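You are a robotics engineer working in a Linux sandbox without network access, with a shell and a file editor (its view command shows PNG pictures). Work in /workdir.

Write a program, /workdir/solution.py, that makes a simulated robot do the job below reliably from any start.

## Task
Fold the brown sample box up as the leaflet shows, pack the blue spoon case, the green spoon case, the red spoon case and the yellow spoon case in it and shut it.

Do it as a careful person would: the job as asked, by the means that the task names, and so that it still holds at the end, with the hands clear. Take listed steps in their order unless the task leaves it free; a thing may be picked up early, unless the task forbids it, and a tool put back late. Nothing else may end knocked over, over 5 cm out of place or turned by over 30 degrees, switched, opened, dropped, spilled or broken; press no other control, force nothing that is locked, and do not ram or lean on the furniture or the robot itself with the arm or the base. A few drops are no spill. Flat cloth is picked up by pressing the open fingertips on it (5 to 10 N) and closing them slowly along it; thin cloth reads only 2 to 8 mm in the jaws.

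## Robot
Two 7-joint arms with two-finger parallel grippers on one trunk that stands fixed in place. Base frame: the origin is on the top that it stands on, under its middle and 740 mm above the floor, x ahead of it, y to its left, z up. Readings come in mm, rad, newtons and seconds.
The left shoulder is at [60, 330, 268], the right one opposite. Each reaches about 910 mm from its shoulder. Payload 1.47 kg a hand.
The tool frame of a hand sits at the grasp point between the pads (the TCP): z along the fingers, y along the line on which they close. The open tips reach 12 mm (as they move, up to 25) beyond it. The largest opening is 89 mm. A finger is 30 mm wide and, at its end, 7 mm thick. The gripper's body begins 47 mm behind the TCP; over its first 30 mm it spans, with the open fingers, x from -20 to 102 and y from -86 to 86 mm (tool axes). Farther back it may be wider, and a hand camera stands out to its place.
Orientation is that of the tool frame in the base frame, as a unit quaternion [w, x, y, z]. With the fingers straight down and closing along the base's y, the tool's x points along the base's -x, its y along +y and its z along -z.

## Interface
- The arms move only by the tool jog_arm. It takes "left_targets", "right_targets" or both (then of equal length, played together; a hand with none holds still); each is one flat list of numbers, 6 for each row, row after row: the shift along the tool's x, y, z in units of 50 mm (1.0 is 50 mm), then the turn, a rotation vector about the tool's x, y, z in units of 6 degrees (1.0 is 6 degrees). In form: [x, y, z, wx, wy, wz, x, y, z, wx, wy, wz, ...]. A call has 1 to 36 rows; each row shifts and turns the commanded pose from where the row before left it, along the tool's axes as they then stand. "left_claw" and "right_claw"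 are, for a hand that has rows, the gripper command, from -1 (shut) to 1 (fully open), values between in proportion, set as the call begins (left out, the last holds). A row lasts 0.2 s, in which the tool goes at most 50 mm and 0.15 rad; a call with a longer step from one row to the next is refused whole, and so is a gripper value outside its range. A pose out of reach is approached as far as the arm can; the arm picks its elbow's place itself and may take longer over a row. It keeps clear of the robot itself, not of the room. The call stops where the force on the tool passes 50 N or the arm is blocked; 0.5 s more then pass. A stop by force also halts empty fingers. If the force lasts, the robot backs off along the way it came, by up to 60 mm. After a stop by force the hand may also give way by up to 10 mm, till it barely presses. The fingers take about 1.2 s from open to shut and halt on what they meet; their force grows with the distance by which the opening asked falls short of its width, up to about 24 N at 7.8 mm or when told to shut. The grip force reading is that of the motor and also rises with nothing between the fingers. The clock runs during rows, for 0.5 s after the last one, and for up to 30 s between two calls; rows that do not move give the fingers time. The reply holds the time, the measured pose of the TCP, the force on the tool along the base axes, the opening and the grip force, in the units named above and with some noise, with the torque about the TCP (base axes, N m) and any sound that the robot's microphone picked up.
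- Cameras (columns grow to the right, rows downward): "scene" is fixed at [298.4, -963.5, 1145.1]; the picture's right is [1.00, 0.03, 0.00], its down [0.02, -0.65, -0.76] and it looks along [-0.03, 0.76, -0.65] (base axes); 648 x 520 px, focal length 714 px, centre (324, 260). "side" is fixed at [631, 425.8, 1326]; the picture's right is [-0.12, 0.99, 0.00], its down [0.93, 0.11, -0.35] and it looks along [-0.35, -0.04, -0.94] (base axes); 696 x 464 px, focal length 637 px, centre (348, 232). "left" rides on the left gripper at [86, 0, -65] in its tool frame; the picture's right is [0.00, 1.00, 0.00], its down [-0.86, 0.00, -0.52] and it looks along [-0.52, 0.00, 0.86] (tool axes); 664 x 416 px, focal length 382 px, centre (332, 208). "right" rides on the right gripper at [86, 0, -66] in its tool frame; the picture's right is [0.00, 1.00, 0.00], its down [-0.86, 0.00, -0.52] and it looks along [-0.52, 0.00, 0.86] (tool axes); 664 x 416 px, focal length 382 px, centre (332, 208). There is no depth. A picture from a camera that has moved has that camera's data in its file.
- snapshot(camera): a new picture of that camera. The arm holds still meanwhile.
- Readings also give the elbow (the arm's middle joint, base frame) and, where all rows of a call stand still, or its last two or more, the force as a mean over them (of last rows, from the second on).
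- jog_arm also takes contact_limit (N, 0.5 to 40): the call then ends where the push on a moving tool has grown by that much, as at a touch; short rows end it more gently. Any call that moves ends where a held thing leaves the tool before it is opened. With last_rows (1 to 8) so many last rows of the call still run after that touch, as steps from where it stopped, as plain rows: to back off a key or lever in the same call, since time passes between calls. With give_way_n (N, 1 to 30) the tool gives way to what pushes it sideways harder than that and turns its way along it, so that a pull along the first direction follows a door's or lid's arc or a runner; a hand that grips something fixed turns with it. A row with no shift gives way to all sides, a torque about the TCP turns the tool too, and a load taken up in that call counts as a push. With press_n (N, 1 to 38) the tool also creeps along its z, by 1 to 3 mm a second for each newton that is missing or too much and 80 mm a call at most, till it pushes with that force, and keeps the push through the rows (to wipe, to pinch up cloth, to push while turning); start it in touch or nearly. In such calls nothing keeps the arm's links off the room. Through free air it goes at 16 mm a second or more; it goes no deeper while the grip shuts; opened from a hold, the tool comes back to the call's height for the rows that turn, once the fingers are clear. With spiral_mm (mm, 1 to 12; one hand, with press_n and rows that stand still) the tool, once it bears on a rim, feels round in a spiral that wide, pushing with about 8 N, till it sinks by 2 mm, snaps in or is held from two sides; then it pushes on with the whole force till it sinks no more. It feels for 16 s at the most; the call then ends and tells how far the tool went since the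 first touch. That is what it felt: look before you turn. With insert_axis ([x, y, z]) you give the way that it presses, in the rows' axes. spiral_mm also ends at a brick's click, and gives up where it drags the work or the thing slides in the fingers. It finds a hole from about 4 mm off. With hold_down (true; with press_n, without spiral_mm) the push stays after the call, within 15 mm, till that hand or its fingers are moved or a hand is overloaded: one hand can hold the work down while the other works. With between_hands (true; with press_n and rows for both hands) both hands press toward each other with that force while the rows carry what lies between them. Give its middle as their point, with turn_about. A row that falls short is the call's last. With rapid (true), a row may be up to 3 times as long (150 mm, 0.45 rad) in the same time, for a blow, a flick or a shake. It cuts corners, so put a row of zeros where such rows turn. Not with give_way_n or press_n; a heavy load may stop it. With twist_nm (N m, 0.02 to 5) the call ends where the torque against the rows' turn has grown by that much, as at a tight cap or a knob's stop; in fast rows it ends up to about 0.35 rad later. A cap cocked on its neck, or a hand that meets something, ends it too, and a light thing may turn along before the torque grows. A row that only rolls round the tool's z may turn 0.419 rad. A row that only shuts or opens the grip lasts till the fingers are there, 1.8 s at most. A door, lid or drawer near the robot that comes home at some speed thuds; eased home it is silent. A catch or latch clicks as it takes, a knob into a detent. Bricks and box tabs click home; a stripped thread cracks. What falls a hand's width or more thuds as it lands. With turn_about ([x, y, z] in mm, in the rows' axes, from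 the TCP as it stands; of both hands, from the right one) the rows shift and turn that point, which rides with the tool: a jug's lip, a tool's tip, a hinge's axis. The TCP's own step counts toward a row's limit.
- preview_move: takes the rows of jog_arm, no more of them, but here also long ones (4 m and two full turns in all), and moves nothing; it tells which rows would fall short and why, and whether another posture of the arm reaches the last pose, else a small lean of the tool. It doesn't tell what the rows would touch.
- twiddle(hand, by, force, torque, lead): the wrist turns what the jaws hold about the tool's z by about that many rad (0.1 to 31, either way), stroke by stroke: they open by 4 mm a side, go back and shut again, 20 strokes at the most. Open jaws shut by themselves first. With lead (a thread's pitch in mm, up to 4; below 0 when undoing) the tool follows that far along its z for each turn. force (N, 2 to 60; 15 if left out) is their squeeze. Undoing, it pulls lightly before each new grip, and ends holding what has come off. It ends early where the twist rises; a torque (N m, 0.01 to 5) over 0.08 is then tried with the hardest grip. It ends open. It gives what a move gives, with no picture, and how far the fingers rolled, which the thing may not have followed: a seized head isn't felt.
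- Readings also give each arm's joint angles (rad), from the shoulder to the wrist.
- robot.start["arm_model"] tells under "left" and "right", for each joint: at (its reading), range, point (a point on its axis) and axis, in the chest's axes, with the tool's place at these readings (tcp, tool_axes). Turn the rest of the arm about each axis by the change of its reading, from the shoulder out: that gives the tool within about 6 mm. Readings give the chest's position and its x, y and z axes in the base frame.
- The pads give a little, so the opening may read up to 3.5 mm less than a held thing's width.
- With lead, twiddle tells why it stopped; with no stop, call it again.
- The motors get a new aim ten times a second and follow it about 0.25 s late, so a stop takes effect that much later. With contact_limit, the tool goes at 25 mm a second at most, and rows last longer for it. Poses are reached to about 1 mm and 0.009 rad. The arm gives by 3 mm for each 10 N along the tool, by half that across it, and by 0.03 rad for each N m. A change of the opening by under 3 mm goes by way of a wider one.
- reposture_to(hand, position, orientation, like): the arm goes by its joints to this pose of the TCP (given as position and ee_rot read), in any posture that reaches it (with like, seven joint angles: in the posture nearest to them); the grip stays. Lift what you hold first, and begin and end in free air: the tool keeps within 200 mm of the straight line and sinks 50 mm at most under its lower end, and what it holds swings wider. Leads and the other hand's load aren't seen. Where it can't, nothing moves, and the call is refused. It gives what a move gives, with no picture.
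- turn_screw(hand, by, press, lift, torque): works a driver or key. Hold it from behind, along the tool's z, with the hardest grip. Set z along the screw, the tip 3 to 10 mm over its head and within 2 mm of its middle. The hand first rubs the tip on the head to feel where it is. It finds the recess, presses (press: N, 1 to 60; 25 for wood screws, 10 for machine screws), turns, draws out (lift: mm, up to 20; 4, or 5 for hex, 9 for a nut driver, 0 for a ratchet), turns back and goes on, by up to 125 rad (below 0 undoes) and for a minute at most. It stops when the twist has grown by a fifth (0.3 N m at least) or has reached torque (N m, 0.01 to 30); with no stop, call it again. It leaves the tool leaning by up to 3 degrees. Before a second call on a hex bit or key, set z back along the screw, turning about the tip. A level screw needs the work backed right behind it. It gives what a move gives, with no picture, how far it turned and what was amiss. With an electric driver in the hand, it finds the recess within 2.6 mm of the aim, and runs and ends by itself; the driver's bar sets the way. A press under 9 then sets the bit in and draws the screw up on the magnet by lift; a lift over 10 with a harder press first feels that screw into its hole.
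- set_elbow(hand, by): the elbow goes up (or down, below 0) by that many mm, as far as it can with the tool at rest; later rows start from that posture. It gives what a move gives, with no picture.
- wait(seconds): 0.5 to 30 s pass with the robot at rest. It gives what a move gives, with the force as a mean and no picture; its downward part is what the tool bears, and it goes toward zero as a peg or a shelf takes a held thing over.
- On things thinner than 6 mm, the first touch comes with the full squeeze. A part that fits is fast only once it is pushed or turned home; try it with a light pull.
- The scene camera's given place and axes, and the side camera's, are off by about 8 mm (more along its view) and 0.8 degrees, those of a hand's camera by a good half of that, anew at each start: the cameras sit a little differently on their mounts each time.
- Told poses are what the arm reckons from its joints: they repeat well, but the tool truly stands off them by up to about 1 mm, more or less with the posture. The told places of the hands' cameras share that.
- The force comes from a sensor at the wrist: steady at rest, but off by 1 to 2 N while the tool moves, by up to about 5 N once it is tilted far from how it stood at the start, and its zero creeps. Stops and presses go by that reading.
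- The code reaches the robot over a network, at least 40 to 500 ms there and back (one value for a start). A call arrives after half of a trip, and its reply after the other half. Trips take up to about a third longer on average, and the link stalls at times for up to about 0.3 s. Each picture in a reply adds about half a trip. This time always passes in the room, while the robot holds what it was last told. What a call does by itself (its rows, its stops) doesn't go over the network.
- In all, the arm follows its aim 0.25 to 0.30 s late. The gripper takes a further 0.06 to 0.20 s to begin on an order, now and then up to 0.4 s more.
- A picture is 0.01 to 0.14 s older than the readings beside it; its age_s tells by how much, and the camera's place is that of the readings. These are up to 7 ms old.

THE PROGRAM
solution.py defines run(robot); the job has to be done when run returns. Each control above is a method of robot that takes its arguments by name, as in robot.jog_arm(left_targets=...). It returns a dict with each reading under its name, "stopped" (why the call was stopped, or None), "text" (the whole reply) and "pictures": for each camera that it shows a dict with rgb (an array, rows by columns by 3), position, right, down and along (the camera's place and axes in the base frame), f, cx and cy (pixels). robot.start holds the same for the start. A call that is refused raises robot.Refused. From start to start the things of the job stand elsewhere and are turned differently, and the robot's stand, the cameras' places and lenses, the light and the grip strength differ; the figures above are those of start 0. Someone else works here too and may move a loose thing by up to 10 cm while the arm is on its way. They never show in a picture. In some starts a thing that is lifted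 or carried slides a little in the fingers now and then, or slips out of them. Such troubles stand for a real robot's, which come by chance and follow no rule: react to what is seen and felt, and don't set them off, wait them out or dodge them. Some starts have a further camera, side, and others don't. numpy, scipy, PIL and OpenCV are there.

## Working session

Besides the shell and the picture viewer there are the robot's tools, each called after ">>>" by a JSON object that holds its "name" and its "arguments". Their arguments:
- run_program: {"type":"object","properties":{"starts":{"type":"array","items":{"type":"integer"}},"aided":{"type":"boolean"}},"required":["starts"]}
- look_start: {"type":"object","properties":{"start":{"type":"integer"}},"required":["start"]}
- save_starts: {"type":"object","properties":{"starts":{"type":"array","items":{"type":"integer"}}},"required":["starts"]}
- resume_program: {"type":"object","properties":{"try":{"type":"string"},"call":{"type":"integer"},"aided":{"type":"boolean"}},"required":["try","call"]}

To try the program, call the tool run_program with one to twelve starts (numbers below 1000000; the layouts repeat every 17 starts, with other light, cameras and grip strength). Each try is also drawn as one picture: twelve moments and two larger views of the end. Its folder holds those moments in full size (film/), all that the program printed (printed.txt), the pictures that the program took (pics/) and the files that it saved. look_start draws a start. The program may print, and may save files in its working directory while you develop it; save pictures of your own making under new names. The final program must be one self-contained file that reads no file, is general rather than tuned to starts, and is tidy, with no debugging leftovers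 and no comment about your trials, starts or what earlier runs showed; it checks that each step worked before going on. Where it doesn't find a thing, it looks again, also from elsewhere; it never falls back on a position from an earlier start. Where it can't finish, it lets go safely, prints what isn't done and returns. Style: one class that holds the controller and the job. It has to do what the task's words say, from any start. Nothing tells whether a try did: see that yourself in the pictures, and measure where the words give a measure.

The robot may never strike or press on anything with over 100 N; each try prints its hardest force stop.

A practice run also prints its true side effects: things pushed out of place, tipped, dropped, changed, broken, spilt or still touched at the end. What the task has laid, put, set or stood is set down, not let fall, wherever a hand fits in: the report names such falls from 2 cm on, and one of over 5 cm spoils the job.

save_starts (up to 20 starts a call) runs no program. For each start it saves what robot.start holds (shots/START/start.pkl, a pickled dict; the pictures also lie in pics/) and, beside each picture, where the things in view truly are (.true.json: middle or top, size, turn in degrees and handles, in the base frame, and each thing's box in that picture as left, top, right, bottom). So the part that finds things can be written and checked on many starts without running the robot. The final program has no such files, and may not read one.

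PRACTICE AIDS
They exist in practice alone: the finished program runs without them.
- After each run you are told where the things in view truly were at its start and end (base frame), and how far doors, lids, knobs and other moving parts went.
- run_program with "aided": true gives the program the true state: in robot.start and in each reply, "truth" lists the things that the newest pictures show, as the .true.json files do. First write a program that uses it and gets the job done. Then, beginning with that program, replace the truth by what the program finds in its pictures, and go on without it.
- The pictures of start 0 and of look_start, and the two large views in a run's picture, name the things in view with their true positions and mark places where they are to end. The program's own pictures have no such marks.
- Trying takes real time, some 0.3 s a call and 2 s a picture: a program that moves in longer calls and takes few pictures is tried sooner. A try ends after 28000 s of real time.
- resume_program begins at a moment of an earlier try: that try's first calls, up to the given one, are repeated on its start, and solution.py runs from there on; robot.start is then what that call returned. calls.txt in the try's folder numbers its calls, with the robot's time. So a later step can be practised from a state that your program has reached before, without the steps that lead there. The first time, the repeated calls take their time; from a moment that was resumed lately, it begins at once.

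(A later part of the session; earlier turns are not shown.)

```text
truly, at the end (base frame, mm): brown sample box middle [428.0, 235.0, 2.0], turned 119.0 degrees; blue spoon case middle [420.0, 183.0, 13.0], turned 119.0 degrees; brown sample box inside top [427.0, 234.0, 3.0], turned 119.0 degrees; green spoon case middle [375.0, 254.0, 13.0], turned -61.0 degrees; red spoon case middle [429.0, 281.0, 13.0], turned -60.0 degrees; brown sample box wall top middle [484.0, 266.0, 49.0], turned to 87.6 degrees (shut 90.0, open 0.0); brown sample box lid middle [422.0, 231.0, 49.0], turned to 92.4 degrees (shut 90.0, open 0.0); brown sample box back wall middle [369.0, 202.0, 25.0], turned to 87.3 degrees (shut 90.0, open 0.0); brown sample box lid flap middle [477.0, 261.0, 30.0], turned to 87.2 degrees (shut 90.0, open 0.0); brown sample box front wall middle [487.0, 267.0, 25.0], turned to 89.4 degrees (shut 90.0, open 0.0); brown sample box inner wall middle [480.0, 264.0, 26.0], turned to 91.5 degrees (shut 90.0, open 0.0); brown sample box left back ear middle [405.0, 147.0, 25.0], turned to 89.4 degrees (shut 90.0, open 0.0); brown sample box right back ear middle [341.0, 261.0, 25.0], turned to 89.4 degrees (shut 90.0, open 0.0); brown sample box right front ear middle [453.0, 320.0, 25.0], turned to 89.6 degrees (shut 90.0, open 0.0); brown sample box left front ear middle [514.0, 211.0, 25.0], turned to 89.6 degrees (shut 90.0, open 0.0); brown sample box left lid wing middle [467.0, 157.0, 31.0], turned to 91.0 degrees (shut 90.0, open 0.0)
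truly, parts that move: brown sample box lid flap turns from 90 (shut) to 0 (open) degrees: 0 at the start, 0 to 144.4 on the way, 87.2 at the end; brown sample box left lid wing turns from 90 (shut) to 0 (open) degrees: 0 at the start, 0 to 165.8 on the way, 91 at the end; brown sample box lid turns from 90 (shut) to 0 (open) degrees: -0 at the start, -0.4 to 92.4 on the way, 92.4 at the end; brown sample box left back ear turns from 90 (shut) to 0 (open) degrees: 0 at the start, -39.6 to 155.9 on the way, 89.4 at the end; brown sample box right lid wing turns from 90 (shut) to 0 (open) degrees: 0 at the start, 0 to 163.7 on the way, 90.6 at the end; brown sample box back wall turns from 90 (shut) to 0 (open) degrees: -0 at the start, -0.2 to 90.6 on the way, 87.3 at the end; brown sample box left side turns from 90 (shut) to 0 (open) degrees: 0 at the start, 0 to 150.6 on the way, 89.1 at the end; brown sample box right back ear turns from 90 (shut) to 0 (open) degrees: 0 at the start, -31.6 to 155 on the way, 89.4 at the end
Trying the right side again: stopped in row 26 (left hand): the force on the tool passed its limit at 50 N (the readings are from after the stop); the commanded pose is now the measured one.
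Trying the red again: the red case has moved.
The box is folded, packed and shut.

start 60: the program ran to its end; ended at 1209 s after 740 calls; force stops 0; side effects: none; picture: runs/079_start60/film.png
truly, at the start (base frame, mm): brown sample box middle [32.0, -169.0, 2.0], turned -89.0 degrees; blue spoon case middle [265.0, -446.0, 14.0], turned 177.0 degrees; brown sample box inside top [33.0, -169.0, 3.0], turned -89.0 degrees; green spoon case middle [167.0, -437.0, 14.0], turned 172.0 degrees; red spoon case middle [257.0, -520.0, 14.0], turned 170.0 degrees; yellow spoon case middle [160.0, -510.0, 14.0], turned 176.0 degrees; box leaflet middle [502.0, -120.0, 133.0], turned -89.0 degrees; brown sample box lid flap middle [288.0, -164.0, 2.0], turned to 0.0 degrees (shut 90.0, open 0.0); blue t-shirt middle [281.0, -750.0, 22.0], its own corners (two of the hem, then the upper outer ends) [[441.0, -860.0, 40.0], [171.0, -851.0, 34.0], [124.0, -728.0, 20.0], [419.0, -704.0, 36.0]], the middle of its top edge [247.0, -626.0, 44.0], 23% lying open; brown sample box left lid wing middle [208.0, -61.0, 2.0], turned to 0.0 degrees (shut 90.0, open 0.0); laundry basket middle [285.0, -750.0, 25.0], turned -90.0 degrees; brown sample box lid middle [207.0, -166.0, 2.0], turned to -0.0 degrees (shut 90.0, open 0.0); steel tray middle [212.0, -478.0, 6.0], turned 174.0 degrees; brown sample box left back ear middle [119.0, -52.0, 2.0], turned to 0.0 degrees (shut 90.0, open 0.0)
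truly, at the end (base frame, mm): brown sample box middle [278.0, 42.0, 2.0], turned -177.0 degrees; blue spoon case middle [322.0, 10.0, 13.0], turned 3.0 degrees; brown sample box inside top [278.0, 40.0, 3.0], turned -177.0 degrees; green spoon case middle [238.0, 7.0, 13.0], turned -177.0 degrees; red spoon case middle [319.0, 67.0, 13.0], turned -177.0 degrees; yellow spoon case middle [235.0, 64.0, 13.0], turned -176.0 degrees; brown sample box wall top middle [275.0, 105.0, 49.0], turned to 83.4 degrees (shut 90.0, open 0.0); brown sample box front wall middle [275.0, 108.0, 25.0], turned to 89.4 degrees (shut 90.0, open 0.0); brown sample box inner wall middle [275.0, 101.0, 26.0], turned to 95.7 degrees (shut 90.0, open 0.0); brown sample box lid flap middle [275.0, 97.0, 29.0], turned to 86.6 degrees (shut 90.0, open 0.0); brown sample box right front ear middle [213.0, 102.0, 25.0], turned to 89.6 degrees (shut 90.0, open 0.0); brown sample box lid middle [279.0, 35.0, 48.0], turned to 93.0 degrees (shut 90.0, open 0.0); brown sample box left lid wing middle [365.0, 42.0, 31.0], turned to 92.2 degrees (shut 90.0, open 0.0); brown sample box right lid wing middle [192.0, 33.0, 31.0], turned to 90.5 degrees (shut 90.0, open 0.0); brown sample box left side middle [370.0, 46.0, 25.0], turned to 89.2 degrees (shut 90.0, open 0.0); brown sample box right side middle [187.0, 37.0, 25.0], turned to 89.2 degrees (shut 90.0, open 0.0)
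truly, parts that move: brown sample box lid flap turns from 90 (shut) to 0 (open) degrees: 0 at the start, 0 to 143.1 on the way, 86.6 at the end; brown sample box left lid wing turns from 90 (shut) to 0 (open) degrees: 0 at the start, 0 to 167.4 on the way, 92.2 at the end; brown sample box lid turns from 90 (shut) to 0 (open) degrees: -0 at the start, -0 to 93 on the way, 93 at the end; brown sample box left back ear turns from 90 (shut) to 0 (open) degrees: 0 at the start, -37.4 to 153.5 on the way, 89.5 at the end; brown sample box back wall turns from 90 (shut) to 0 (open) degrees: -0 at the start, -0.7 to 90.6 on the way, 87.3 at the end; brown sample box left side turns from 90 (shut) to 0 (open) degrees: 0 at the start, 0 to 150 on the way, 89.2 at the end; brown sample box right lid wing turns from 90 (shut) to 0 (open) degrees: 0 at the start, 0 to 163.6 on the way, 90.5 at the end; brown sample box left front ear turns from 90 (shut) to 0 (open) degrees: -0 at the start, -37.4 to 149.4 on the way, 89.6 at the end
Trying the blue again: stopped in row 6 (right hand): the force on the tool changed by as much as was asked; the commanded pose now lies on the row's line, as far along as the tool got.
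Trying the blue again: stopped in row 6 (right hand): the force on the tool changed by as much as was asked; the commanded pose now lies on the row's line, as far along as the tool got.
Trying the blue again: stopped in row 6 (right hand): the force on the tool changed by as much as was asked; the commanded pose now lies on the row's line, as far along as the tool got.
Trying the red again: stopped in row 6 (right hand): the force on the tool changed by as much as was asked; the commanded pose now lies on the row's line, as far along as the tool got.
Trying the red again: stopped in row 6 (right hand): the force on the tool changed by as much as was asked; the commanded pose now lies on the row's line, as far along as the tool got.
Trying the red again: stopped in row 6 (right hand): the force on the tool changed by as much as was asked; the commanded pose now lies on the row's line, as far along as the tool got.
Trying the blue again: stopped in row 6 (right hand): the force on the tool changed by as much as was asked; the commanded pose now lies on the row's line, as far along as the tool got.
The box is folded, packed and shut.

start 62: the program ran to its end; ended at 1031 s after 581 calls; force stops 0; side effects: none; picture: runs/079_start62/film.png
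truly, at the start (base frame, mm): brown sample box middle [247.0, 84.0, 2.0], turned 94.0 degrees; blue spoon case middle [215.0, 316.0, 14.0], turned 5.0 degrees; brown sample box inside top [246.0, 84.0, 3.0], turned 94.0 degrees; green spoon case middle [313.0, 319.0, 14.0], turned 0.0 degrees; red spoon case middle [212.0, 389.0, 14.0], turned -2.0 degrees; yellow spoon case middle [310.0, 393.0, 14.0], turned 4.0 degrees; blue t-shirt middle [19.0, 601.0, 22.0], its own corners (two of the hem, then the upper outer ends) [[-140.0, 710.0, 40.0], [130.0, 701.0, 34.0], [176.0, 578.0, 20.0], [-119.0, 555.0, 36.0]], the middle of its top edge [54.0, 476.0, 44.0], 23% lying open; laundry basket middle [15.0, 600.0, 25.0], turned 90.0 degrees; brown sample box inner wall middle [391.0, 95.0, 2.0], turned to -0.0 degrees (shut 90.0, open 0.0); brown sample box wall top middle [364.0, 93.0, 2.0], turned to -0.0 degrees (shut 90.0, open 0.0); brown sample box left front ear middle [348.0, -24.0, 2.0], turned to -0.0 degrees (shut 90.0, open 0.0); brown sample box front wall middle [337.0, 91.0, 2.0], turned to -0.0 degrees (shut 90.0, open 0.0); brown sample box left side middle [256.0, -31.0, 2.0], turned to 0.0 degrees (shut 90.0, open 0.0); brown sample box right front ear middle [331.0, 205.0, 2.0], turned to -0.0 degrees (shut 90.0, open 0.0); brown sample box right side middle [239.0, 199.0, 2.0], turned to 0.0 degrees (shut 90.0, open 0.0); brown sample box left back ear middle [167.0, -38.0, 2.0], turned to 0.0 degrees (shut 90.0, open 0.0)
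truly, at the end (base frame, mm): brown sample box middle [282.0, 23.0, 2.0], turned -174.0 degrees; blue spoon case middle [244.0, -17.0, 13.0], turned 4.0 degrees; brown sample box inside top [282.0, 21.0, 3.0], turned -174.0 degrees; green spoon case middle [327.0, -9.0, 13.0], turned 6.0 degrees; red spoon case middle [238.0, 41.0, 13.0], turned 5.0 degrees; yellow spoon case middle [320.0, 50.0, 13.0], turned 6.0 degrees; brown sample box wall top middle [275.0, 86.0, 49.0], turned to 88.7 degrees (shut 90.0, open 0.0); brown sample box front wall middle [275.0, 89.0, 25.0], turned to 89.4 degrees (shut 90.0, open 0.0); brown sample box inner wall middle [276.0, 82.0, 26.0], turned to 90.4 degrees (shut 90.0, open 0.0); brown sample box lid flap middle [276.0, 77.0, 25.0], turned to 85.3 degrees (shut 90.0, open 0.0); brown sample box right front ear middle [213.0, 79.0, 25.0], turned to 89.6 degrees (shut 90.0, open 0.0); brown sample box left front ear middle [338.0, 92.0, 25.0], turned to 89.6 degrees (shut 90.0, open 0.0); brown sample box lid middle [282.0, 16.0, 47.0], turned to 94.4 degrees (shut 90.0, open 0.0); brown sample box right lid wing middle [196.0, 9.0, 29.0], turned to 92.7 degrees (shut 90.0, open 0.0); brown sample box left lid wing middle [368.0, 26.0, 29.0], turned to 92.3 degrees (shut 90.0, open 0.0); brown sample box right side middle [191.0, 13.0, 25.0], turned to 89.5 degrees (shut 90.0, open 0.0)
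truly, parts that move: brown sample box inner wall turns from 90 (shut) to 0 (open) degrees: -0 at the start, -4.1 to 108.5 on the way, 90.4 at the end; brown sample box wall top turns from 90 (shut) to 0 (open) degrees: -0 at the start, -0 to 98.5 on the way, 88.7 at the end; brown sample box left front ear turns from 90 (shut) to 0 (open) degrees: -0 at the start, -71.7 to 150.2 on the way, 89.6 at the end; brown sample box front wall turns from 90 (shut) to 0 (open) degrees: -0 at the start, -0.1 to 90.7 on the way, 89.4 at the end; brown sample box left side turns from 90 (shut) to 0 (open) degrees: 0 at the start, 0 to 159.7 on the way, 89.2 at the end; brown sample box right front ear turns from 90 (shut) to 0 (open) degrees: -0 at the start, -47.9 to 152.4 on the way, 89.6 at the end; brown sample box right side turns from 90 (shut) to 0 (open) degrees: 0 at the start, 0 to 153 on the way, 89.5 at the end; brown sample box left back ear turns from 90 (shut) to 0 (open) degrees: 0 at the start, -71.6 to 154.5 on the way, 89.5 at the end
Trying the red again: the red case is not in the fingers.
The box is folded, packed and shut.

start 63: the program ran to its end; ended at 1714 s after 820 calls; force stops 0; side effects: none; picture: runs/079_start63/film.png
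truly, at the start (base frame, mm): brown sample box middle [161.0, 144.0, 2.0], turned -99.0 degrees; blue spoon case middle [214.0, -73.0, 14.0], turned -96.0 degrees; brown sample box inside top [163.0, 143.0, 3.0], turned -99.0 degrees; green spoon case middle [198.0, -170.0, 14.0], turned -101.0 degrees; red spoon case middle [287.0, -85.0, 14.0], turned -103.0 degrees; yellow spoon case middle [271.0, -181.0, 14.0], turned -97.0 degrees; box leaflet middle [559.0, 183.0, 133.0], turned -82.0 degrees; brown sample box lid flap middle [413.0, 102.0, 2.0], turned to 0.0 degrees (shut 90.0, open 0.0); brown sample box left lid wing middle [354.0, 218.0, 2.0], turned to 0.0 degrees (shut 90.0, open 0.0); brown sample box lid middle [334.0, 115.0, 2.0], turned to -0.0 degrees (shut 90.0, open 0.0); brown sample box right lid wing middle [319.0, 11.0, 2.0], turned to 0.0 degrees (shut 90.0, open 0.0); brown sample box back wall middle [250.0, 129.0, 2.0], turned to -0.0 degrees (shut 90.0, open 0.0); brown sample box left back ear middle [268.0, 242.0, 2.0], turned to 0.0 degrees (shut 90.0, open 0.0); steel tray middle [243.0, -127.0, 6.0], turned -99.0 degrees; blue t-shirt middle [331.0, -400.0, 22.0], its own corners (two of the hem, then the upper outer ends) [[491.0, -510.0, 40.0], [221.0, -501.0, 34.0], [174.0, -378.0, 20.0], [469.0, -354.0, 36.0]], the middle of its top edge [296.0, -276.0, 44.0], 23% lying open; laundry basket middle [335.0, -400.0, 25.0], turned -90.0 degrees
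truly, at the end (base frame, mm): brown sample box middle [333.0, 109.0, 2.0], turned 2.0 degrees; blue spoon case middle [372.0, 143.0, 13.0], turned 2.0 degrees; brown sample box inside top [333.0, 111.0, 3.0], turned 2.0 degrees; green spoon case middle [290.0, 140.0, 13.0], turned 2.0 degrees; red spoon case middle [291.0, 84.0, 13.0], turned 2.0 degrees; yellow spoon case middle [376.0, 85.0, 13.0], turned 2.0 degrees; brown sample box lid middle [333.0, 116.0, 47.0], turned to 93.7 degrees (shut 90.0, open 0.0); brown sample box back wall middle [331.0, 177.0, 25.0], turned to 87.4 degrees (shut 90.0, open 0.0); brown sample box right back ear middle [397.0, 175.0, 25.0], turned to 89.5 degrees (shut 90.0, open 0.0); brown sample box left back ear middle [266.0, 170.0, 25.0], turned to 89.5 degrees (shut 90.0, open 0.0); brown sample box right lid wing middle [420.0, 116.0, 30.0], turned to 91.7 degrees (shut 90.0, open 0.0); brown sample box left lid wing middle [246.0, 111.0, 30.0], turned to 89.3 degrees (shut 90.0, open 0.0); brown sample box wall top middle [335.0, 46.0, 49.0], turned to 87.5 degrees (shut 90.0, open 0.0); brown sample box right side middle [425.0, 112.0, 25.0], turned to 89.4 degrees (shut 90.0, open 0.0); brown sample box left side middle [242.0, 106.0, 25.0], turned to 89.4 degrees (shut 90.0, open 0.0); brown sample box lid flap middle [335.0, 54.0, 27.0], turned to 86.0 degrees (shut 90.0, open 0.0)
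truly, parts that move: brown sample box lid flap turns from 90 (shut) to 0 (open) degrees: 0 at the start, 0 to 144.3 on the way, 86 at the end; brown sample box left lid wing turns from 90 (shut) to 0 (open) degrees: 0 at the start, 0 to 165.6 on the way, 89.3 at the end; brown sample box lid turns from 90 (shut) to 0 (open) degrees: -0 at the start, -0.6 to 93.7 on the way, 93.7 at the end; brown sample box right lid wing turns from 90 (shut) to 0 (open) degrees: 0 at the start, 0 to 164.8 on the way, 91.7 at the end; brown sample box back wall turns from 90 (shut) to 0 (open) degrees: -0 at the start, -0.4 to 90.6 on the way, 87.4 at the end; brown sample box left back ear turns from 90 (shut) to 0 (open) degrees: 0 at the start, -60.4 to 156 on the way, 89.5 at the end; brown sample box right back ear turns from 90 (shut) to 0 (open) degrees: 0 at the start, -56.4 to 157.4 on the way, 89.5 at the end; brown sample box right side turns from 90 (shut) to 0 (open) degrees: 0 at the start, 0 to 155.5 on the way, 89.4 at the end
Trying the left side again: the right hand stayed 8 mm short of its aim.
Trying the right side again: there is no place for the box where the right side can be reached.
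Trying the front wall again: the right hand finds nothing to press on.
Trying the front wall again: the tabs did not click home.
The box is folded, packed and shut.

start 64: the program ran to its end; ended at 1147 s after 668 calls; force stops 0; side effects: none; picture: runs/079_start64/film.png
truly, at the start (base frame, mm): brown sample box middle [200.0, 125.0, 2.0], turned 108.0 degrees; blue spoon case middle [218.0, 490.0, 14.0], turned -87.0 degrees; brown sample box inside top [198.0, 124.0, 3.0], turned 108.0 degrees; green spoon case middle [217.0, 392.0, 14.0], turned -92.0 degrees; red spoon case middle [292.0, 490.0, 14.0], turned -94.0 degrees; yellow spoon case middle [291.0, 392.0, 14.0], turned -88.0 degrees; brown sample box left front ear middle [323.0, 44.0, 2.0], turned to -0.0 degrees (shut 90.0, open 0.0); brown sample box inner wall middle [336.0, 169.0, 2.0], turned to -0.0 degrees (shut 90.0, open 0.0); brown sample box wall top middle [311.0, 161.0, 2.0], turned to -0.0 degrees (shut 90.0, open 0.0); blue t-shirt middle [-31.0, 651.0, 22.0], its own corners (two of the hem, then the upper outer ends) [[-190.0, 760.0, 40.0], [80.0, 751.0, 34.0], [126.0, 628.0, 20.0], [-169.0, 605.0, 36.0]], the middle of its top edge [4.0, 526.0, 44.0], 23% lying open; brown sample box front wall middle [286.0, 153.0, 2.0], turned to -0.0 degrees (shut 90.0, open 0.0); laundry basket middle [-35.0, 650.0, 25.0], turned 90.0 degrees; brown sample box left side middle [235.0, 15.0, 2.0], turned to 0.0 degrees (shut 90.0, open 0.0); brown sample box right front ear middle [252.0, 263.0, 2.0], turned to -0.0 degrees (shut 90.0, open 0.0); brown sample box left back ear middle [149.0, -12.0, 2.0], turned to 0.0 degrees (shut 90.0, open 0.0); steel tray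 middle [255.0, 441.0, 6.0], turned -90.0 degrees
truly, at the end (base frame, mm): brown sample box middle [228.0, -241.0, 2.0], turned -146.0 degrees; blue spoon case middle [213.0, -296.0, 13.0], turned -148.0 degrees; brown sample box inside top [229.0, -243.0, 3.0], turned -146.0 degrees; green spoon case middle [177.0, -248.0, 13.0], turned -146.0 degrees; red spoon case middle [281.0, -244.0, 13.0], turned -145.0 degrees; yellow spoon case middle [248.0, -199.0, 13.0], turned -145.0 degrees; brown sample box wall top middle [193.0, -189.0, 49.0], turned to 84.9 degrees (shut 90.0, open 0.0); brown sample box lid middle [232.0, -247.0, 48.0], turned to 93.3 degrees (shut 90.0, open 0.0); brown sample box back wall middle [266.0, -297.0, 25.0], turned to 87.4 degrees (shut 90.0, open 0.0); brown sample box lid flap middle [197.0, -195.0, 28.0], turned to 86.4 degrees (shut 90.0, open 0.0); brown sample box front wall middle [191.0, -186.0, 25.0], turned to 89.4 degrees (shut 90.0, open 0.0); brown sample box inner wall middle [195.0, -192.0, 26.0], turned to 94.2 degrees (shut 90.0, open 0.0); brown sample box right back ear middle [210.0, -330.0, 25.0], turned to 89.5 degrees (shut 90.0, open 0.0); brown sample box left back ear middle [318.0, -257.0, 25.0], turned to 89.5 degrees (shut 90.0, open 0.0); brown sample box right front ear middle [141.0, -224.0, 25.0], turned to 89.6 degrees (shut 90.0, open 0.0); brown sample box left front ear middle [244.0, -154.0, 25.0], turned to 89.6 degrees (shut 90.0, open 0.0)
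truly, parts that move: brown sample box left front ear turns from 90 (shut) to 0 (open) degrees: -0 at the start, -69.4 to 151.7 on the way, 89.6 at the end; brown sample box inner wall turns from 90 (shut) to 0 (open) degrees: -0 at the start, -5.4 to 107.8 on the way, 94.2 at the end; brown sample box wall top turns from 90 (shut) to 0 (open) degrees: -0 at the start, -0 to 98.1 on the way, 84.9 at the end; brown sample box front wall turns from 90 (shut) to 0 (open) degrees: -0 at the start, -0.1 to 89.8 on the way, 89.4 at the end; brown sample box left side turns from 90 (shut) to 0 (open) degrees: 0 at the start, 0 to 159.4 on the way, 89.3 at the end; brown sample box right front ear turns from 90 (shut) to 0 (open) degrees: -0 at the start, -70.8 to 152.4 on the way, 89.6 at the end; brown sample box left back ear turns from 90 (shut) to 0 (open) degrees: 0 at the start, -69.4 to 153.1 on the way, 89.5 at the end; brown sample box right side turns from 90 (shut) to 0 (open) degrees: 0 at the start, 0 to 159.5 on the way, 89.3 at the end
The box is folded, packed and shut.

start 66: the program ran to its end; ended at 1179 s after 625 calls; force stops 0; side effects: case blue is still touched; picture: runs/079_start66/film.png
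truly, at the start (base frame, mm): brown sample box middle [169.0, 147.0, 2.0], turned -96.0 degrees; blue spoon case middle [141.0, -143.0, 14.0], turned -16.0 degrees; brown sample box inside top [171.0, 146.0, 3.0], turned -96.0 degrees; green spoon case middle [234.0, -175.0, 14.0], turned -21.0 degrees; red spoon case middle [165.0, -73.0, 14.0], turned -23.0 degrees; yellow spoon case middle [258.0, -105.0, 14.0], turned -17.0 degrees; box leaflet middle [548.0, 224.0, 133.0], turned -88.0 degrees; brown sample box lid flap middle [424.0, 121.0, 2.0], turned to 0.0 degrees (shut 90.0, open 0.0); brown sample box left lid wing middle [357.0, 233.0, 2.0], turned to 0.0 degrees (shut 90.0, open 0.0); brown sample box lid middle [344.0, 129.0, 2.0], turned to -0.0 degrees (shut 90.0, open 0.0); brown sample box back wall middle [259.0, 138.0, 2.0], turned to -0.0 degrees (shut 90.0, open 0.0); brown sample box left back ear middle [270.0, 252.0, 2.0], turned to 0.0 degrees (shut 90.0, open 0.0); brown sample box right lid wing middle [336.0, 25.0, 2.0], turned to 0.0 degrees (shut 90.0, open 0.0); blue t-shirt middle [331.0, -400.0, 22.0], its own corners (two of the hem, then the upper outer ends) [[491.0, -510.0, 40.0], [221.0, -501.0, 34.0], [174.0, -378.0, 20.0], [469.0, -354.0, 36.0]], the middle of its top edge [296.0, -276.0, 44.0], 23% lying open; laundry basket middle [335.0, -400.0, 25.0], turned -90.0 degrees; brown sample box right back ear middle [247.0, 23.0, 2.0], turned to 0.0 degrees (shut 90.0, open 0.0)
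truly, at the end (base frame, mm): brown sample box middle [318.0, 268.0, 2.0], turned 178.0 degrees; blue spoon case middle [637.0, 39.0, 10.0], turned -123.0 degrees; brown sample box inside top [318.0, 266.0, 3.0], turned 178.0 degrees; green spoon case middle [360.0, 238.0, 13.0], turned 178.0 degrees; red spoon case middle [277.0, 233.0, 13.0], turned -1.0 degrees; yellow spoon case middle [279.0, 291.0, 13.0], turned 179.0 degrees; brown sample box left lid wing middle [398.0, 86.0, 19.0], turned to 89.3 degrees (shut 90.0, open 0.0); box leaflet middle [514.0, 240.0, 133.0], turned -96.0 degrees; brown sample box wall top middle [321.0, 331.0, 49.0], turned to 89.7 degrees (shut 90.0, open 0.0); brown sample box front wall middle [321.0, 334.0, 25.0], turned to 89.4 degrees (shut 90.0, open 0.0); brown sample box left front ear middle [383.0, 328.0, 25.0], turned to 89.6 degrees (shut 90.0, open 0.0); brown sample box inner wall middle [321.0, 327.0, 25.0], turned to 89.4 degrees (shut 90.0, open 0.0); brown sample box left back ear middle [381.0, 200.0, 25.0], turned to 85.2 degrees (shut 90.0, open 0.0); brown sample box right front ear middle [258.0, 334.0, 25.0], turned to 89.6 degrees (shut 90.0, open 0.0); brown sample box left side middle [410.0, 264.0, 25.0], turned to 89.2 degrees (shut 90.0, open 0.0); brown sample box lid flap middle [308.0, 25.0, 20.0], turned to 72.8 degrees (shut 90.0, open 0.0)
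truly, parts that move: brown sample box lid flap turns from 90 (shut) to 0 (open) degrees: 0 at the start, 0 to 141.9 on the way, 72.8 at the end; brown sample box left lid wing turns from 90 (shut) to 0 (open) degrees: 0 at the start, 0 to 165.2 on the way, 89.3 at the end; brown sample box lid turns from 90 (shut) to 0 (open) degrees: -0 at the start, -0.1 to 2.3 on the way, -0 at the end; brown sample box back wall turns from 90 (shut) to 0 (open) degrees: -0 at the start, -0.6 to 0.9 on the way, -0.1 at the end; brown sample box left back ear turns from 90 (shut) to 0 (open) degrees: 0 at the start, -40.7 to 153.1 on the way, 85.2 at the end; brown sample box right lid wing turns from 90 (shut) to 0 (open) degrees: 0 at the start, 0 to 164.6 on the way, 91.9 at the end; brown sample box right back ear turns from 90 (shut) to 0 (open) degrees: 0 at the start, -68.9 to 154.3 on the way, 83 at the end; brown sample box right side turns from 90 (shut) to 0 (open) degrees: 0 at the start, 0 to 159.2 on the way, 89.2 at the end
Trying the blue again: stopped in row 1 (right hand): the arm was blocked (forearm on something outside); the commanded pose is now the measured one.
Trying the blue again: a case is nowhere to be seen: blue.
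Trying the blue again: the blue case is not where it was.
Traceback (most recent call last):
  File "solution.py", line 1883, in run
    try: exec(PATCH,{**globals(),'j':j,'r':r}); j.run()
                                                ~~~~~^^
  File "solution.py", line 1779, in run
    self.attempt(steps)
    ~~~~~~~~~~~~^^^^^^^
  File "solution.py", line 1864, in attempt
    try: return Job.attempt(s,steps)
                ~~~~~~~~~~~^^^^^^^^^
  File "solution.py", line 1742, in attempt
    self.move_box(steps)
    ~~~~~~~~~~~~~^^^^^^^
  File "solution.py", line 1264, in move_box
    plan = self.plan_move(steps, failed)
  File "solution.py", line 1856, in plan_move
    t=time.time(); o=Job.plan_move(s,steps,*a); log('  MOVE',steps[0][0],o.hand,o.pose[0],o.pose[1][:,0],o.leg[0],'->',o.leg[-1],len(o.leg),'cost %.0f'%o.cost,'%.0fs'%(time.time()-t)); return o
                     ~~~~~~~~~~~~~^^^^^^^^^^^^
  File "solution.py", line 1240, in plan_move
    ways = stances(name)
  File "solution.py", line 1066, in case_stances
    for grasp in self.grasps(name):
                 ~~~~~~~~~~~^^^^^^
  File "solution.py", line 1043, in grasps
    frame = self.cases[colour] + UP * (turn + 90 * (width == CASE_LENGTH))
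            ~~~~~~~~~~^^^^^^^^
KeyError: 'blue'

start 68: the program ran to its end; ended at 1166 s after 617 calls; force stops 0; side effects: none; picture: runs/079_start68/film.png
truly, at the start (base frame, mm): brown sample box middle [269.0, 130.0, 2.0], turned 102.0 degrees; blue spoon case middle [264.0, 371.0, 14.0], turned 82.0 degrees; brown sample box inside top [267.0, 130.0, 3.0], turned 102.0 degrees; green spoon case middle [282.0, 467.0, 14.0], turned 77.0 degrees; red spoon case middle [191.0, 384.0, 14.0], turned 75.0 degrees; yellow spoon case middle [209.0, 481.0, 14.0], turned 81.0 degrees; brown sample box left front ear middle [384.0, 38.0, 2.0], turned to -0.0 degrees (shut 90.0, open 0.0); brown sample box inner wall middle [409.0, 161.0, 2.0], turned to -0.0 degrees (shut 90.0, open 0.0); brown sample box wall top middle [383.0, 156.0, 2.0], turned to -0.0 degrees (shut 90.0, open 0.0); brown sample box front wall middle [357.0, 150.0, 2.0], turned to -0.0 degrees (shut 90.0, open 0.0); brown sample box left side middle [293.0, 18.0, 2.0], turned to 0.0 degrees (shut 90.0, open 0.0); blue t-shirt middle [19.0, 701.0, 22.0], its own corners (two of the hem, then the upper outer ends) [[-140.0, 810.0, 40.0], [129.0, 801.0, 34.0], [176.0, 678.0, 20.0], [-119.0, 655.0, 36.0]], the middle of its top edge [54.0, 576.0, 44.0], 23% lying open; laundry basket middle [15.0, 700.0, 25.0], turned 90.0 degrees; brown sample box right front ear middle [334.0, 263.0, 2.0], turned to -0.0 degrees (shut 90.0, open 0.0); brown sample box left back ear middle [206.0, -1.0, 2.0], turned to 0.0 degrees (shut 90.0, open 0.0); brown sample box back wall middle [180.0, 111.0, 2.0], turned to -0.0 degrees (shut 90.0, open 0.0)
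truly, at the end (base frame, mm): brown sample box middle [311.0, 83.0, 2.0], turned 86.0 degrees; blue spoon case middle [273.0, 43.0, 13.0], turned -91.0 degrees; brown sample box inside top [309.0, 83.0, 3.0], turned 86.0 degrees; green spoon case middle [281.0, 129.0, 13.0], turned 85.0 degrees; red spoon case middle [331.0, 34.0, 13.0], turned 86.0 degrees; yellow spoon case middle [338.0, 123.0, 13.0], turned -94.0 degrees; brown sample box lid middle [304.0, 83.0, 48.0], turned to 92.7 degrees (shut 90.0, open 0.0); brown sample box back wall middle [243.0, 87.0, 25.0], turned to 87.3 degrees (shut 90.0, open 0.0); brown sample box right back ear middle [252.0, 152.0, 25.0], turned to 89.4 degrees (shut 90.0, open 0.0); brown sample box left back ear middle [243.0, 22.0, 25.0], turned to 89.4 degrees (shut 90.0, open 0.0); brown sample box right lid wing middle [312.0, 169.0, 31.0], turned to 94.2 degrees (shut 90.0, open 0.0); brown sample box left lid wing middle [301.0, -3.0, 31.0], turned to 90.7 degrees (shut 90.0, open 0.0); brown sample box right side middle [317.0, 174.0, 25.0], turned to 89.2 degrees (shut 90.0, open 0.0); brown sample box wall top middle [374.0, 79.0, 49.0], turned to 87.5 degrees (shut 90.0, open 0.0); brown sample box left side middle [305.0, -9.0, 25.0], turned to 89.2 degrees (shut 90.0, open 0.0); brown sample box lid flap middle [366.0, 79.0, 29.0], turned to 86.9 degrees (shut 90.0, open 0.0)
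truly, parts that move: brown sample box left front ear turns from 90 (shut) to 0 (open) degrees: -0 at the start, -65.4 to 151.1 on the way, 89.6 at the end; brown sample box inner wall turns from 90 (shut) to 0 (open) degrees: -0 at the start, -4.6 to 108.2 on the way, 91.6 at the end; brown sample box wall top turns from 90 (shut) to 0 (open) degrees: -0 at the start, -0 to 98.6 on the way, 87.5 at the end; brown sample box front wall turns from 90 (shut) to 0 (open) degrees: -0 at the start, -0.1 to 90.7 on the way, 89.4 at the end; brown sample box left side turns from 90 (shut) to 0 (open) degrees: 0 at the start, 0 to 158 on the way, 89.2 at the end; brown sample box right front ear turns from 90 (shut) to 0 (open) degrees: -0 at the start, -58.5 to 153.8 on the way, 89.6 at the end; brown sample box left back ear turns from 90 (shut) to 0 (open) degrees: 0 at the start, -65.4 to 153.1 on the way, 89.4 at the end; brown sample box back wall turns from 90 (shut) to 0 (open) degrees: -0 at the start, -0.2 to 90.6 on the way, 87.3 at the end
The box is folded, packed and shut.
```

```bash
cd /workdir; f=runs/079_start66/log.txt; n=$(grep -n 'STEP blue' $f | head -1 | cut -d: -f1); sed -n "$n,\$p" $f | grep -v -E 'snap|TRU' | cut -c1-230 | head -120
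```

```text
== STEP blue call 475 try 0 t 872 real 1400 mem 543
476 875s rep carry/take/travel R [-387.5  189.2  125.4] F[0.  0.  0.1] g0.0 
477 878s jog carry/take/grip R [-387.3  189.   125.5] F[0.1 0.1 0.2] g52.4 
  CASE blue [ 141.8 -144.7  165. ] 0.66 true ([141.0, -143.0, 14.0], -16.0, 0)
479 881s jog pack/carry/take R [-395.7  193.7   67. ] F[-0.2 -0.1  0.5] g52.4 
480 883s jog pack/carry/take R [-399.7  195.1   36.3] F[-0.3 -0.1  0.2] g52.4 
481 885s jog carry/take/grip R [-399.9  194.8   36.4] F[-0.2 -0.1  0.3] g37.2 
482 888s jog pack/carry/rise R [-391.5  196.6  113.5] F[-0.1 -0.3 -0.1] g37.2 stopped in row 4 (right hand): the arm was blocked (forearm on something outside); the commanded pose is now the measured one
483 888s jog pack/carry/rise R [-391.8  196.6  125.3] F[-0.  -0.2  0. ] g37.2 
484 890s jog pack/carry/travel R [-396.8  195.7  125.1] F[0. 0. 0.] g37.2 stopped in row 1 (right hand): the arm was blocked (forearm on something outside); the commanded pose is now the measured one
!! TROUBLE blue stopped in row 1 (right hand): the arm was blocked (forearm on something outside); the commanded pose is now the measured one
   TEXT left joints allow a turn about the tool's z of: [4.363, -3.316] | right joints allow a turn about the tool's z of: [5.934, -2.443] | the right forearm leant on something, up to 42 N | hardest press of base, trunk or arm so
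   ARM left [360.6 147.6 123.8] x [1. 0. 0.] q [ 0.5 -0.3 -0.   2.7  0.4  0.6  0.2] el [ 26.  346.9 563.1] model el [ 25.4 346.5 563.1]
   ARM right [ 141.7 -138.8  125.1] x [-1.   0.3 -0. ] q [ 1.2 -0.7  0.   2.9 -0.   1.1 -1.7] el [   1.  -469.9  523.8] model el [   3.3 -471.1  523.9]
485 891s jog recover/withdraw/let_go L [-114.8  -32.   133.4] F[ 0.1 -0.  -0.1] g0.0 
486 892s jog withdraw/let_go/rise 
487 894s jog recover/locate/overlook L [-114.8  -32.2  270.3] F[ 0.1 -0.  -0.1] g0.0 
488 895s jog recover/locate/overlook R [-400.1  197.9  128.5] F[-0.1 -0.1 -0.1] g37.2 stopped in row 1 (right hand): the arm was blocked (forearm on something outside); the commanded pose is now the measured one
  FIT 0.93 [324.3 264.   91.8] LW=90 LS=90 LFE=90 LBE=90 RS=90 RFE=90 RBE=90 WT=90 FW=90 IW=90 RW=97 FL=72
== STEP blue call 490 try 1 t 895 real 1434 mem 543
491 898s rep find_cases/travel R [-399.9  193.   131.4] F[-0.2 -0.1 -0.2] g37.2 stopped (right hand): the arm was blocked (forearm on something outside); the commanded pose is now the measured one
492 902s rep find_cases/travel L [-262.1   82.9  269.6] F[-0.1 -0.2  0.1] g0.0 
493 904s rep find_cases/travel R [-524.1   19.9  170.6] F[0.  0.1 0. ] g37.2 
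  CASE blue None 0.00 true ([321.0, -260.0, 147.0], -70.0, 8)
495 910s rep find_cases/travel R [-514.9   -8.9  270. ] F[-0.2  0.1  0.2] g37.2 
  CASE blue None 0.27 true ([349.0, -249.0, 247.0], 90.0, 8)
497 917s rep find_cases/travel L [-263.2   33.1  269.6] F[-0.3  0.1  0.3] g0.0 
  CASE blue None 0.00 true ([349.0, -249.0, 247.0], 90.0, 8)
499 920s rep find_cases/travel R [-567.3 -106.5  269.8] F[-0.1  0.  -0.1] g37.2 
  CASE blue None 0.00 true ([448.0, -298.0, 246.0], 90.0, 8)
501 923s rep find_cases/travel R [-567.2 -106.8  270.4] F[0.  0.1 0.2] g37.2 
  CASE blue None 0.27 true ([449.0, -299.0, 247.0], -180.0, 8)
503 929s rep find_cases/travel L [-166.   -70.1  269.8] F[-0.3  0.   0.2] g0.0 
  CASE blue None 0.00 true ([449.0, -299.0, 247.0], 180.0, 8)
505 931s rep find_cases/travel R [-567.1 -106.9  270. ] F[-0.2  0.2  0.1] g37.2 
  CASE blue None 0.00 true ([449.0, -298.0, 247.0], 120.0, 8)
507 934s rep find_cases/travel L [-15.8 -75.  270.2] F[-0.3  0.3  0.3] g0.0 
  CASE blue None 0.00 true ([449.0, -298.0, 247.0], 120.0, 8)
509 938s rep find_cases/travel R [-562.8   43.   270.1] F[-0.1  0.2  0.1] g37.2 
  CASE blue None 0.23 true ([299.0, -300.0, 247.0], -90.0, 7)
511 942s rep find_cases/travel L [200.  -10.7 124.6] F[0.1 0.2 0.1] g0.0 
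512 943s rep find_cases/travel L [233.9 -83.4 270.4] F[-0.1  0.3  0.7] g0.0 
  CASE blue None 0.00 true ([299.0, -300.0, 247.0], -90.0, 7)
514 946s rep find_cases/travel R [-212.    80.6  269.8] F[-0.2  0.  -0.1] g37.2 
  CASE blue None 0.00 true ([250.0, 49.0, 247.0], -90.0, 7)
516 950s rep find_cases/travel L [235.  -33.5 270.2] F[-0.3  0.   0.3] g0.0 
  CASE blue None 0.00 true ([250.0, 49.0, 247.0], -90.0, 7)
518 954s rep find_cases/travel R [-564.3   -7.4  270.6] F[-0.3  0.   0.1] g36.8 
  CASE blue None 0.00 true ([350.0, -299.0, 247.0], -60.0, 7)
!! TROUBLE blue a case is nowhere to be seen: blue
520 956s jog recover/locate/overlook 
521 957s jog recover/locate/overlook 
  FIT 0.91 [323.6 264.1  92.2] LW=91 LS=90 LFE=90 LBE=90 RS=90 RFE=90 RBE=90 WT=90 FW=90 IW=90 RW=97 FL=72
== STEP blue call 523 try 2 t 957 real 1528 mem 543
524 961s rep find_cases/travel R [-512.4   43.   270. ] F[-0.2 -0.2  0.1] g36.8 
  CASE blue None 0.30 true ([300.0, -250.0, 247.0], -180.0, 8)
526 965s rep find_cases/travel R [-260.3   84.   269.7] F[-0.4  0.   0.2] g36.8 
  CASE blue None 0.33 true ([249.0, 1.0, 246.0], -30.0, 7)
528 972s rep find_cases/travel R [-464.5   -8.3  269.6] F[-0.  -0.2  0.1] g36.8 
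  CASE blue None 0.05 true ([349.0, -199.0, 247.0], 90.0, 7)
530 977s rep find_cases/travel R [-210.8   81.7  270.3] F[-0.3 -0.1  0.4] g36.8 
  CASE blue None 0.20 true ([250.0, 50.0, 247.0], -60.0, 7)
532 980s rep find_cases/travel R [-211.    81.7  269.9] F[-0.3  0.   0.1] g36.8 
  CASE blue [613.1  71.2  81. ] 0.44 true ([249.0, 51.0, 247.0], 0.0, 7)
534 983s jog carry/take/grip L [234.7 -35.6 270. ] F[-0.2  0.2  0.1] g0.0 R [-210.9   81.7  269.9] F[-0.2 -0.1  0. ] g36.8 
535 988s rep carry/take/travel R [-387.3  -62.1  124.6] F[-0.5 -0.2 -0.5] g36.8 
536 991s rep carry/take/travel R [-272.  -268.4  124.8] F[-0.8 -0.1 -0.2] g36.8 
537 994s jog carry/take/grip R [-270.8 -268.5  124.8] F[-0.4 -0.2 -0.1] g51.6 
  CASE blue None 0.00 true ([668.0, 52.0, 12.0], 76.0, 175)
!! TROUBLE blue the blue case is not where it was
539 995s jog recover/locate/overlook 
540 997s jog recover/locate/overlook R [-271.4 -268.3  268.8] F[-0.4 -0.1 -0.6] g51.6 
  FIT 0.65 [323.3 264.2  92.2] LW=90 LS=90 LFE=90 LBE=90 RS=90 RFE=90 RBE=90 WT=90 FW=90 IW=90 RW=97 FL=73
== STEP green call 542 try 0 t 997 real 1590 mem 543
543 1000s rep find_cases/travel R [-397.9  -67.9  125.1] F[-0.6 -0.1  0.1] g51.6 
544 1002s rep find_cases/travel R [-513.1   43.5  270.1] F[-0.5  0.1  0.4] g51.6 
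  CASE blue None 0.00 true ([641.0, 52.0, 11.0], 57.0, 177)
546 1006s rep find_cases/travel R [-261.3   83.5  269.1] F[-0.2 -0.2  0.3] g51.6 
  CASE blue None 0.15 true ([641.0, 52.0, 11.0], 57.0, 177)
548 1012s rep find_cases/travel R [-464.4   -8.8  270. ] F[-0.1 -0.2  0.3] g51.6 
  CASE blue [644.2  50.9  57. ] 0.80 true ([641.0, 52.0, 11.0], 57.0, 177)
550 1016s jog carry/take/grip L [234.6 -36.  270. ] F[-0.2  0.1 -0.1] g0.0 R [-464.4   -8.7  270. ] F[-0.1  0.   0.3] g0.0 
551 1022s rep carry/take/travel R [-447.3   78.9  125.2] F[-1.  -0.2  0.3] g0.0 
552 1025s jog carry/take/grip R [-447.3   78.8  125.2] F[-0.9 -0.3  0.2] g52.4 
  CASE green [ 233.7 -174.9  159. ] 0.78 true ([234.0, -175.0, 14.0], -21.0, 0)
554 1027s jog pack/carry/take R [-440.3   95.4   64.1] F[-1.  -0.3  0. ] g52.4 
555 1029s jog pack/carry/take R [-436.8  102.6   35.5] F[-1.2 -0.3  0.1] g52.4 
556 1032s jog carry/take/grip R [-436.9  102.7   35.6] F[-1.3 -0.2  0.7] g36.0 
557 1033s jog pack/carry/rise R [-437.8  102.8  124.8] F[-0.6 -0.3 -0.1] g36.0 
558 1038s rep pack/carry/travel R [-27.9 -38.1 125. ] F[ 0.2 -0.1  0.2] g36.0 
  FIT 0.97 [326.2 264.2  91.9] LW=90 LS=90 LFE=90 LBE=90 RS=90 RFE=90 RBE=90 WT=90 FW=90 IW=90 RW=97 FL=72
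560 1040s jog pack/carry/set_down R [-22.4 -37.8 124.7] F[ 0.2 -0.2  0.2] g36.0 
561 1045s jog pack/carry/set_down R [-21.6 -38.3  35.3] F[ 0.5 -0.4  0.7] g36.0 
562 1047s jog pack/carry/set_down R [-28.7 -38.3  36.4] F[ 0.4 -0.   0. ] g36.0 
563 1048s jog carry/set_down/grip R [-28.3 -38.1  36.6] F[0.5 0.1 0.5] g44.0 
564 1050s jog pack/carry/rise R [-27.8 -37.8 127. ] F[ 0.4 -0.1  0.4] g44.0 
  CASE green [370.3 237.    3. ] 0.15 true ([366.0, 238.0, 13.0], -178.0, 0)
== STEP red call 565 try 0 t 1050 real 1652 mem 543
566 1054s jog carry/take/grip L [234.9 -31.6 270. ] F[-0.4 -0.1  0.3] g0.0 R [-28.  -37.9 126.6] F[ 0.3 -0.1  0.3] g0.0 
567 1057s rep carry/take/travel R [-333.3  170.7  124.4] F[-0.2 -0.2  0.3] g0.0 
568 1059s jog carry/take/grip R [-333.1  170.5  124.5] F[-0.1 -0.1  0.3] g52.0 
  CASE red [167.3 -73.  159. ] 0.70 true ([165.0, -73.0, 14.0], -23.0, 0)
570 1062s jog pack/carry/take R [-331.7  170.    61.9] F[-0.4  0.   0.4] g52.0 
571 1064s jog pack/carry/take R [-331.4  169.9   32.8] F[-0.3  0.   0.4] g52.0 
572 1067s jog carry/take/grip R [-331.6  170.    32.7] F[-0.3  0.   0.7] g36.0 
573 1068s jog pack/carry/rise R [-332.   170.   125.5] F[ 0.1 -0.   0.6] g36.0 
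574 1071s rep pack/carry/travel R [-27.8  42.4 125.2] F[-0.1  0.1  0.1] g36.0 
  FIT 0.99 [326.8 263.9  91.9] LW=90 LS=90 LFE=90 LBE=90 RS=90 RFE=90 RBE=90 WT=90 FW=90 IW=90 RW=95 FL=72
576 1073s jog pack/carry/set_down R [-21.5  41.8 124.9] F[-0.2  0.  -0.1] g36.0 
577 1077s jog pack/carry/set_down R [-21.1  41.7  31.7] F[-0.4 -0.1  3.6] g36.0 
578 1079s jog pack/carry/set_down R [-27.9  41.4  32.2] F[-0.4 -0.1  1.2] g36.0 
579 1081s jog carry/set_down/grip R [-28.   41.7  31.1] F[-0.3 -0.1  0.3] g44.0 
580 1082s jog pack/carry/rise R [-28.8  42.4 124.3] F[-0.3  0.1  0.3] g44.0 
  CASE red [289.5 235.4   3. ] 0.49 true ([283.0, 235.0, 13.0], 2.0, 0)
== STEP yellow call 581 try 0 t 1082 real 1690 mem 543
582 1086s jog carry/take/grip L [235.2 -31.  270. ] F[-0.6 -0.2  0. ] g0.0 R [-28.5  42.3 124.4] F[-0.2 -0.4  0.2] g0.0 
583 1090s rep carry/take/travel R [-368.    80.2  125.2] F[-0.2 -0.1  0.4] g0.0 
584 1093s jog carry/take/grip R [-368.2   80.2  125.1] F[-0.2 -0.2  0.2] g52.4 
  CASE yellow [ 258.6 -106.5  165. ] 0.69 true ([258.0, -105.0, 14.0], -17.0, 0)
586 1096s jog pack/carry/take R [-368.3   80.2   62.9] F[-0.4  0.1  0.7] g52.4 
```

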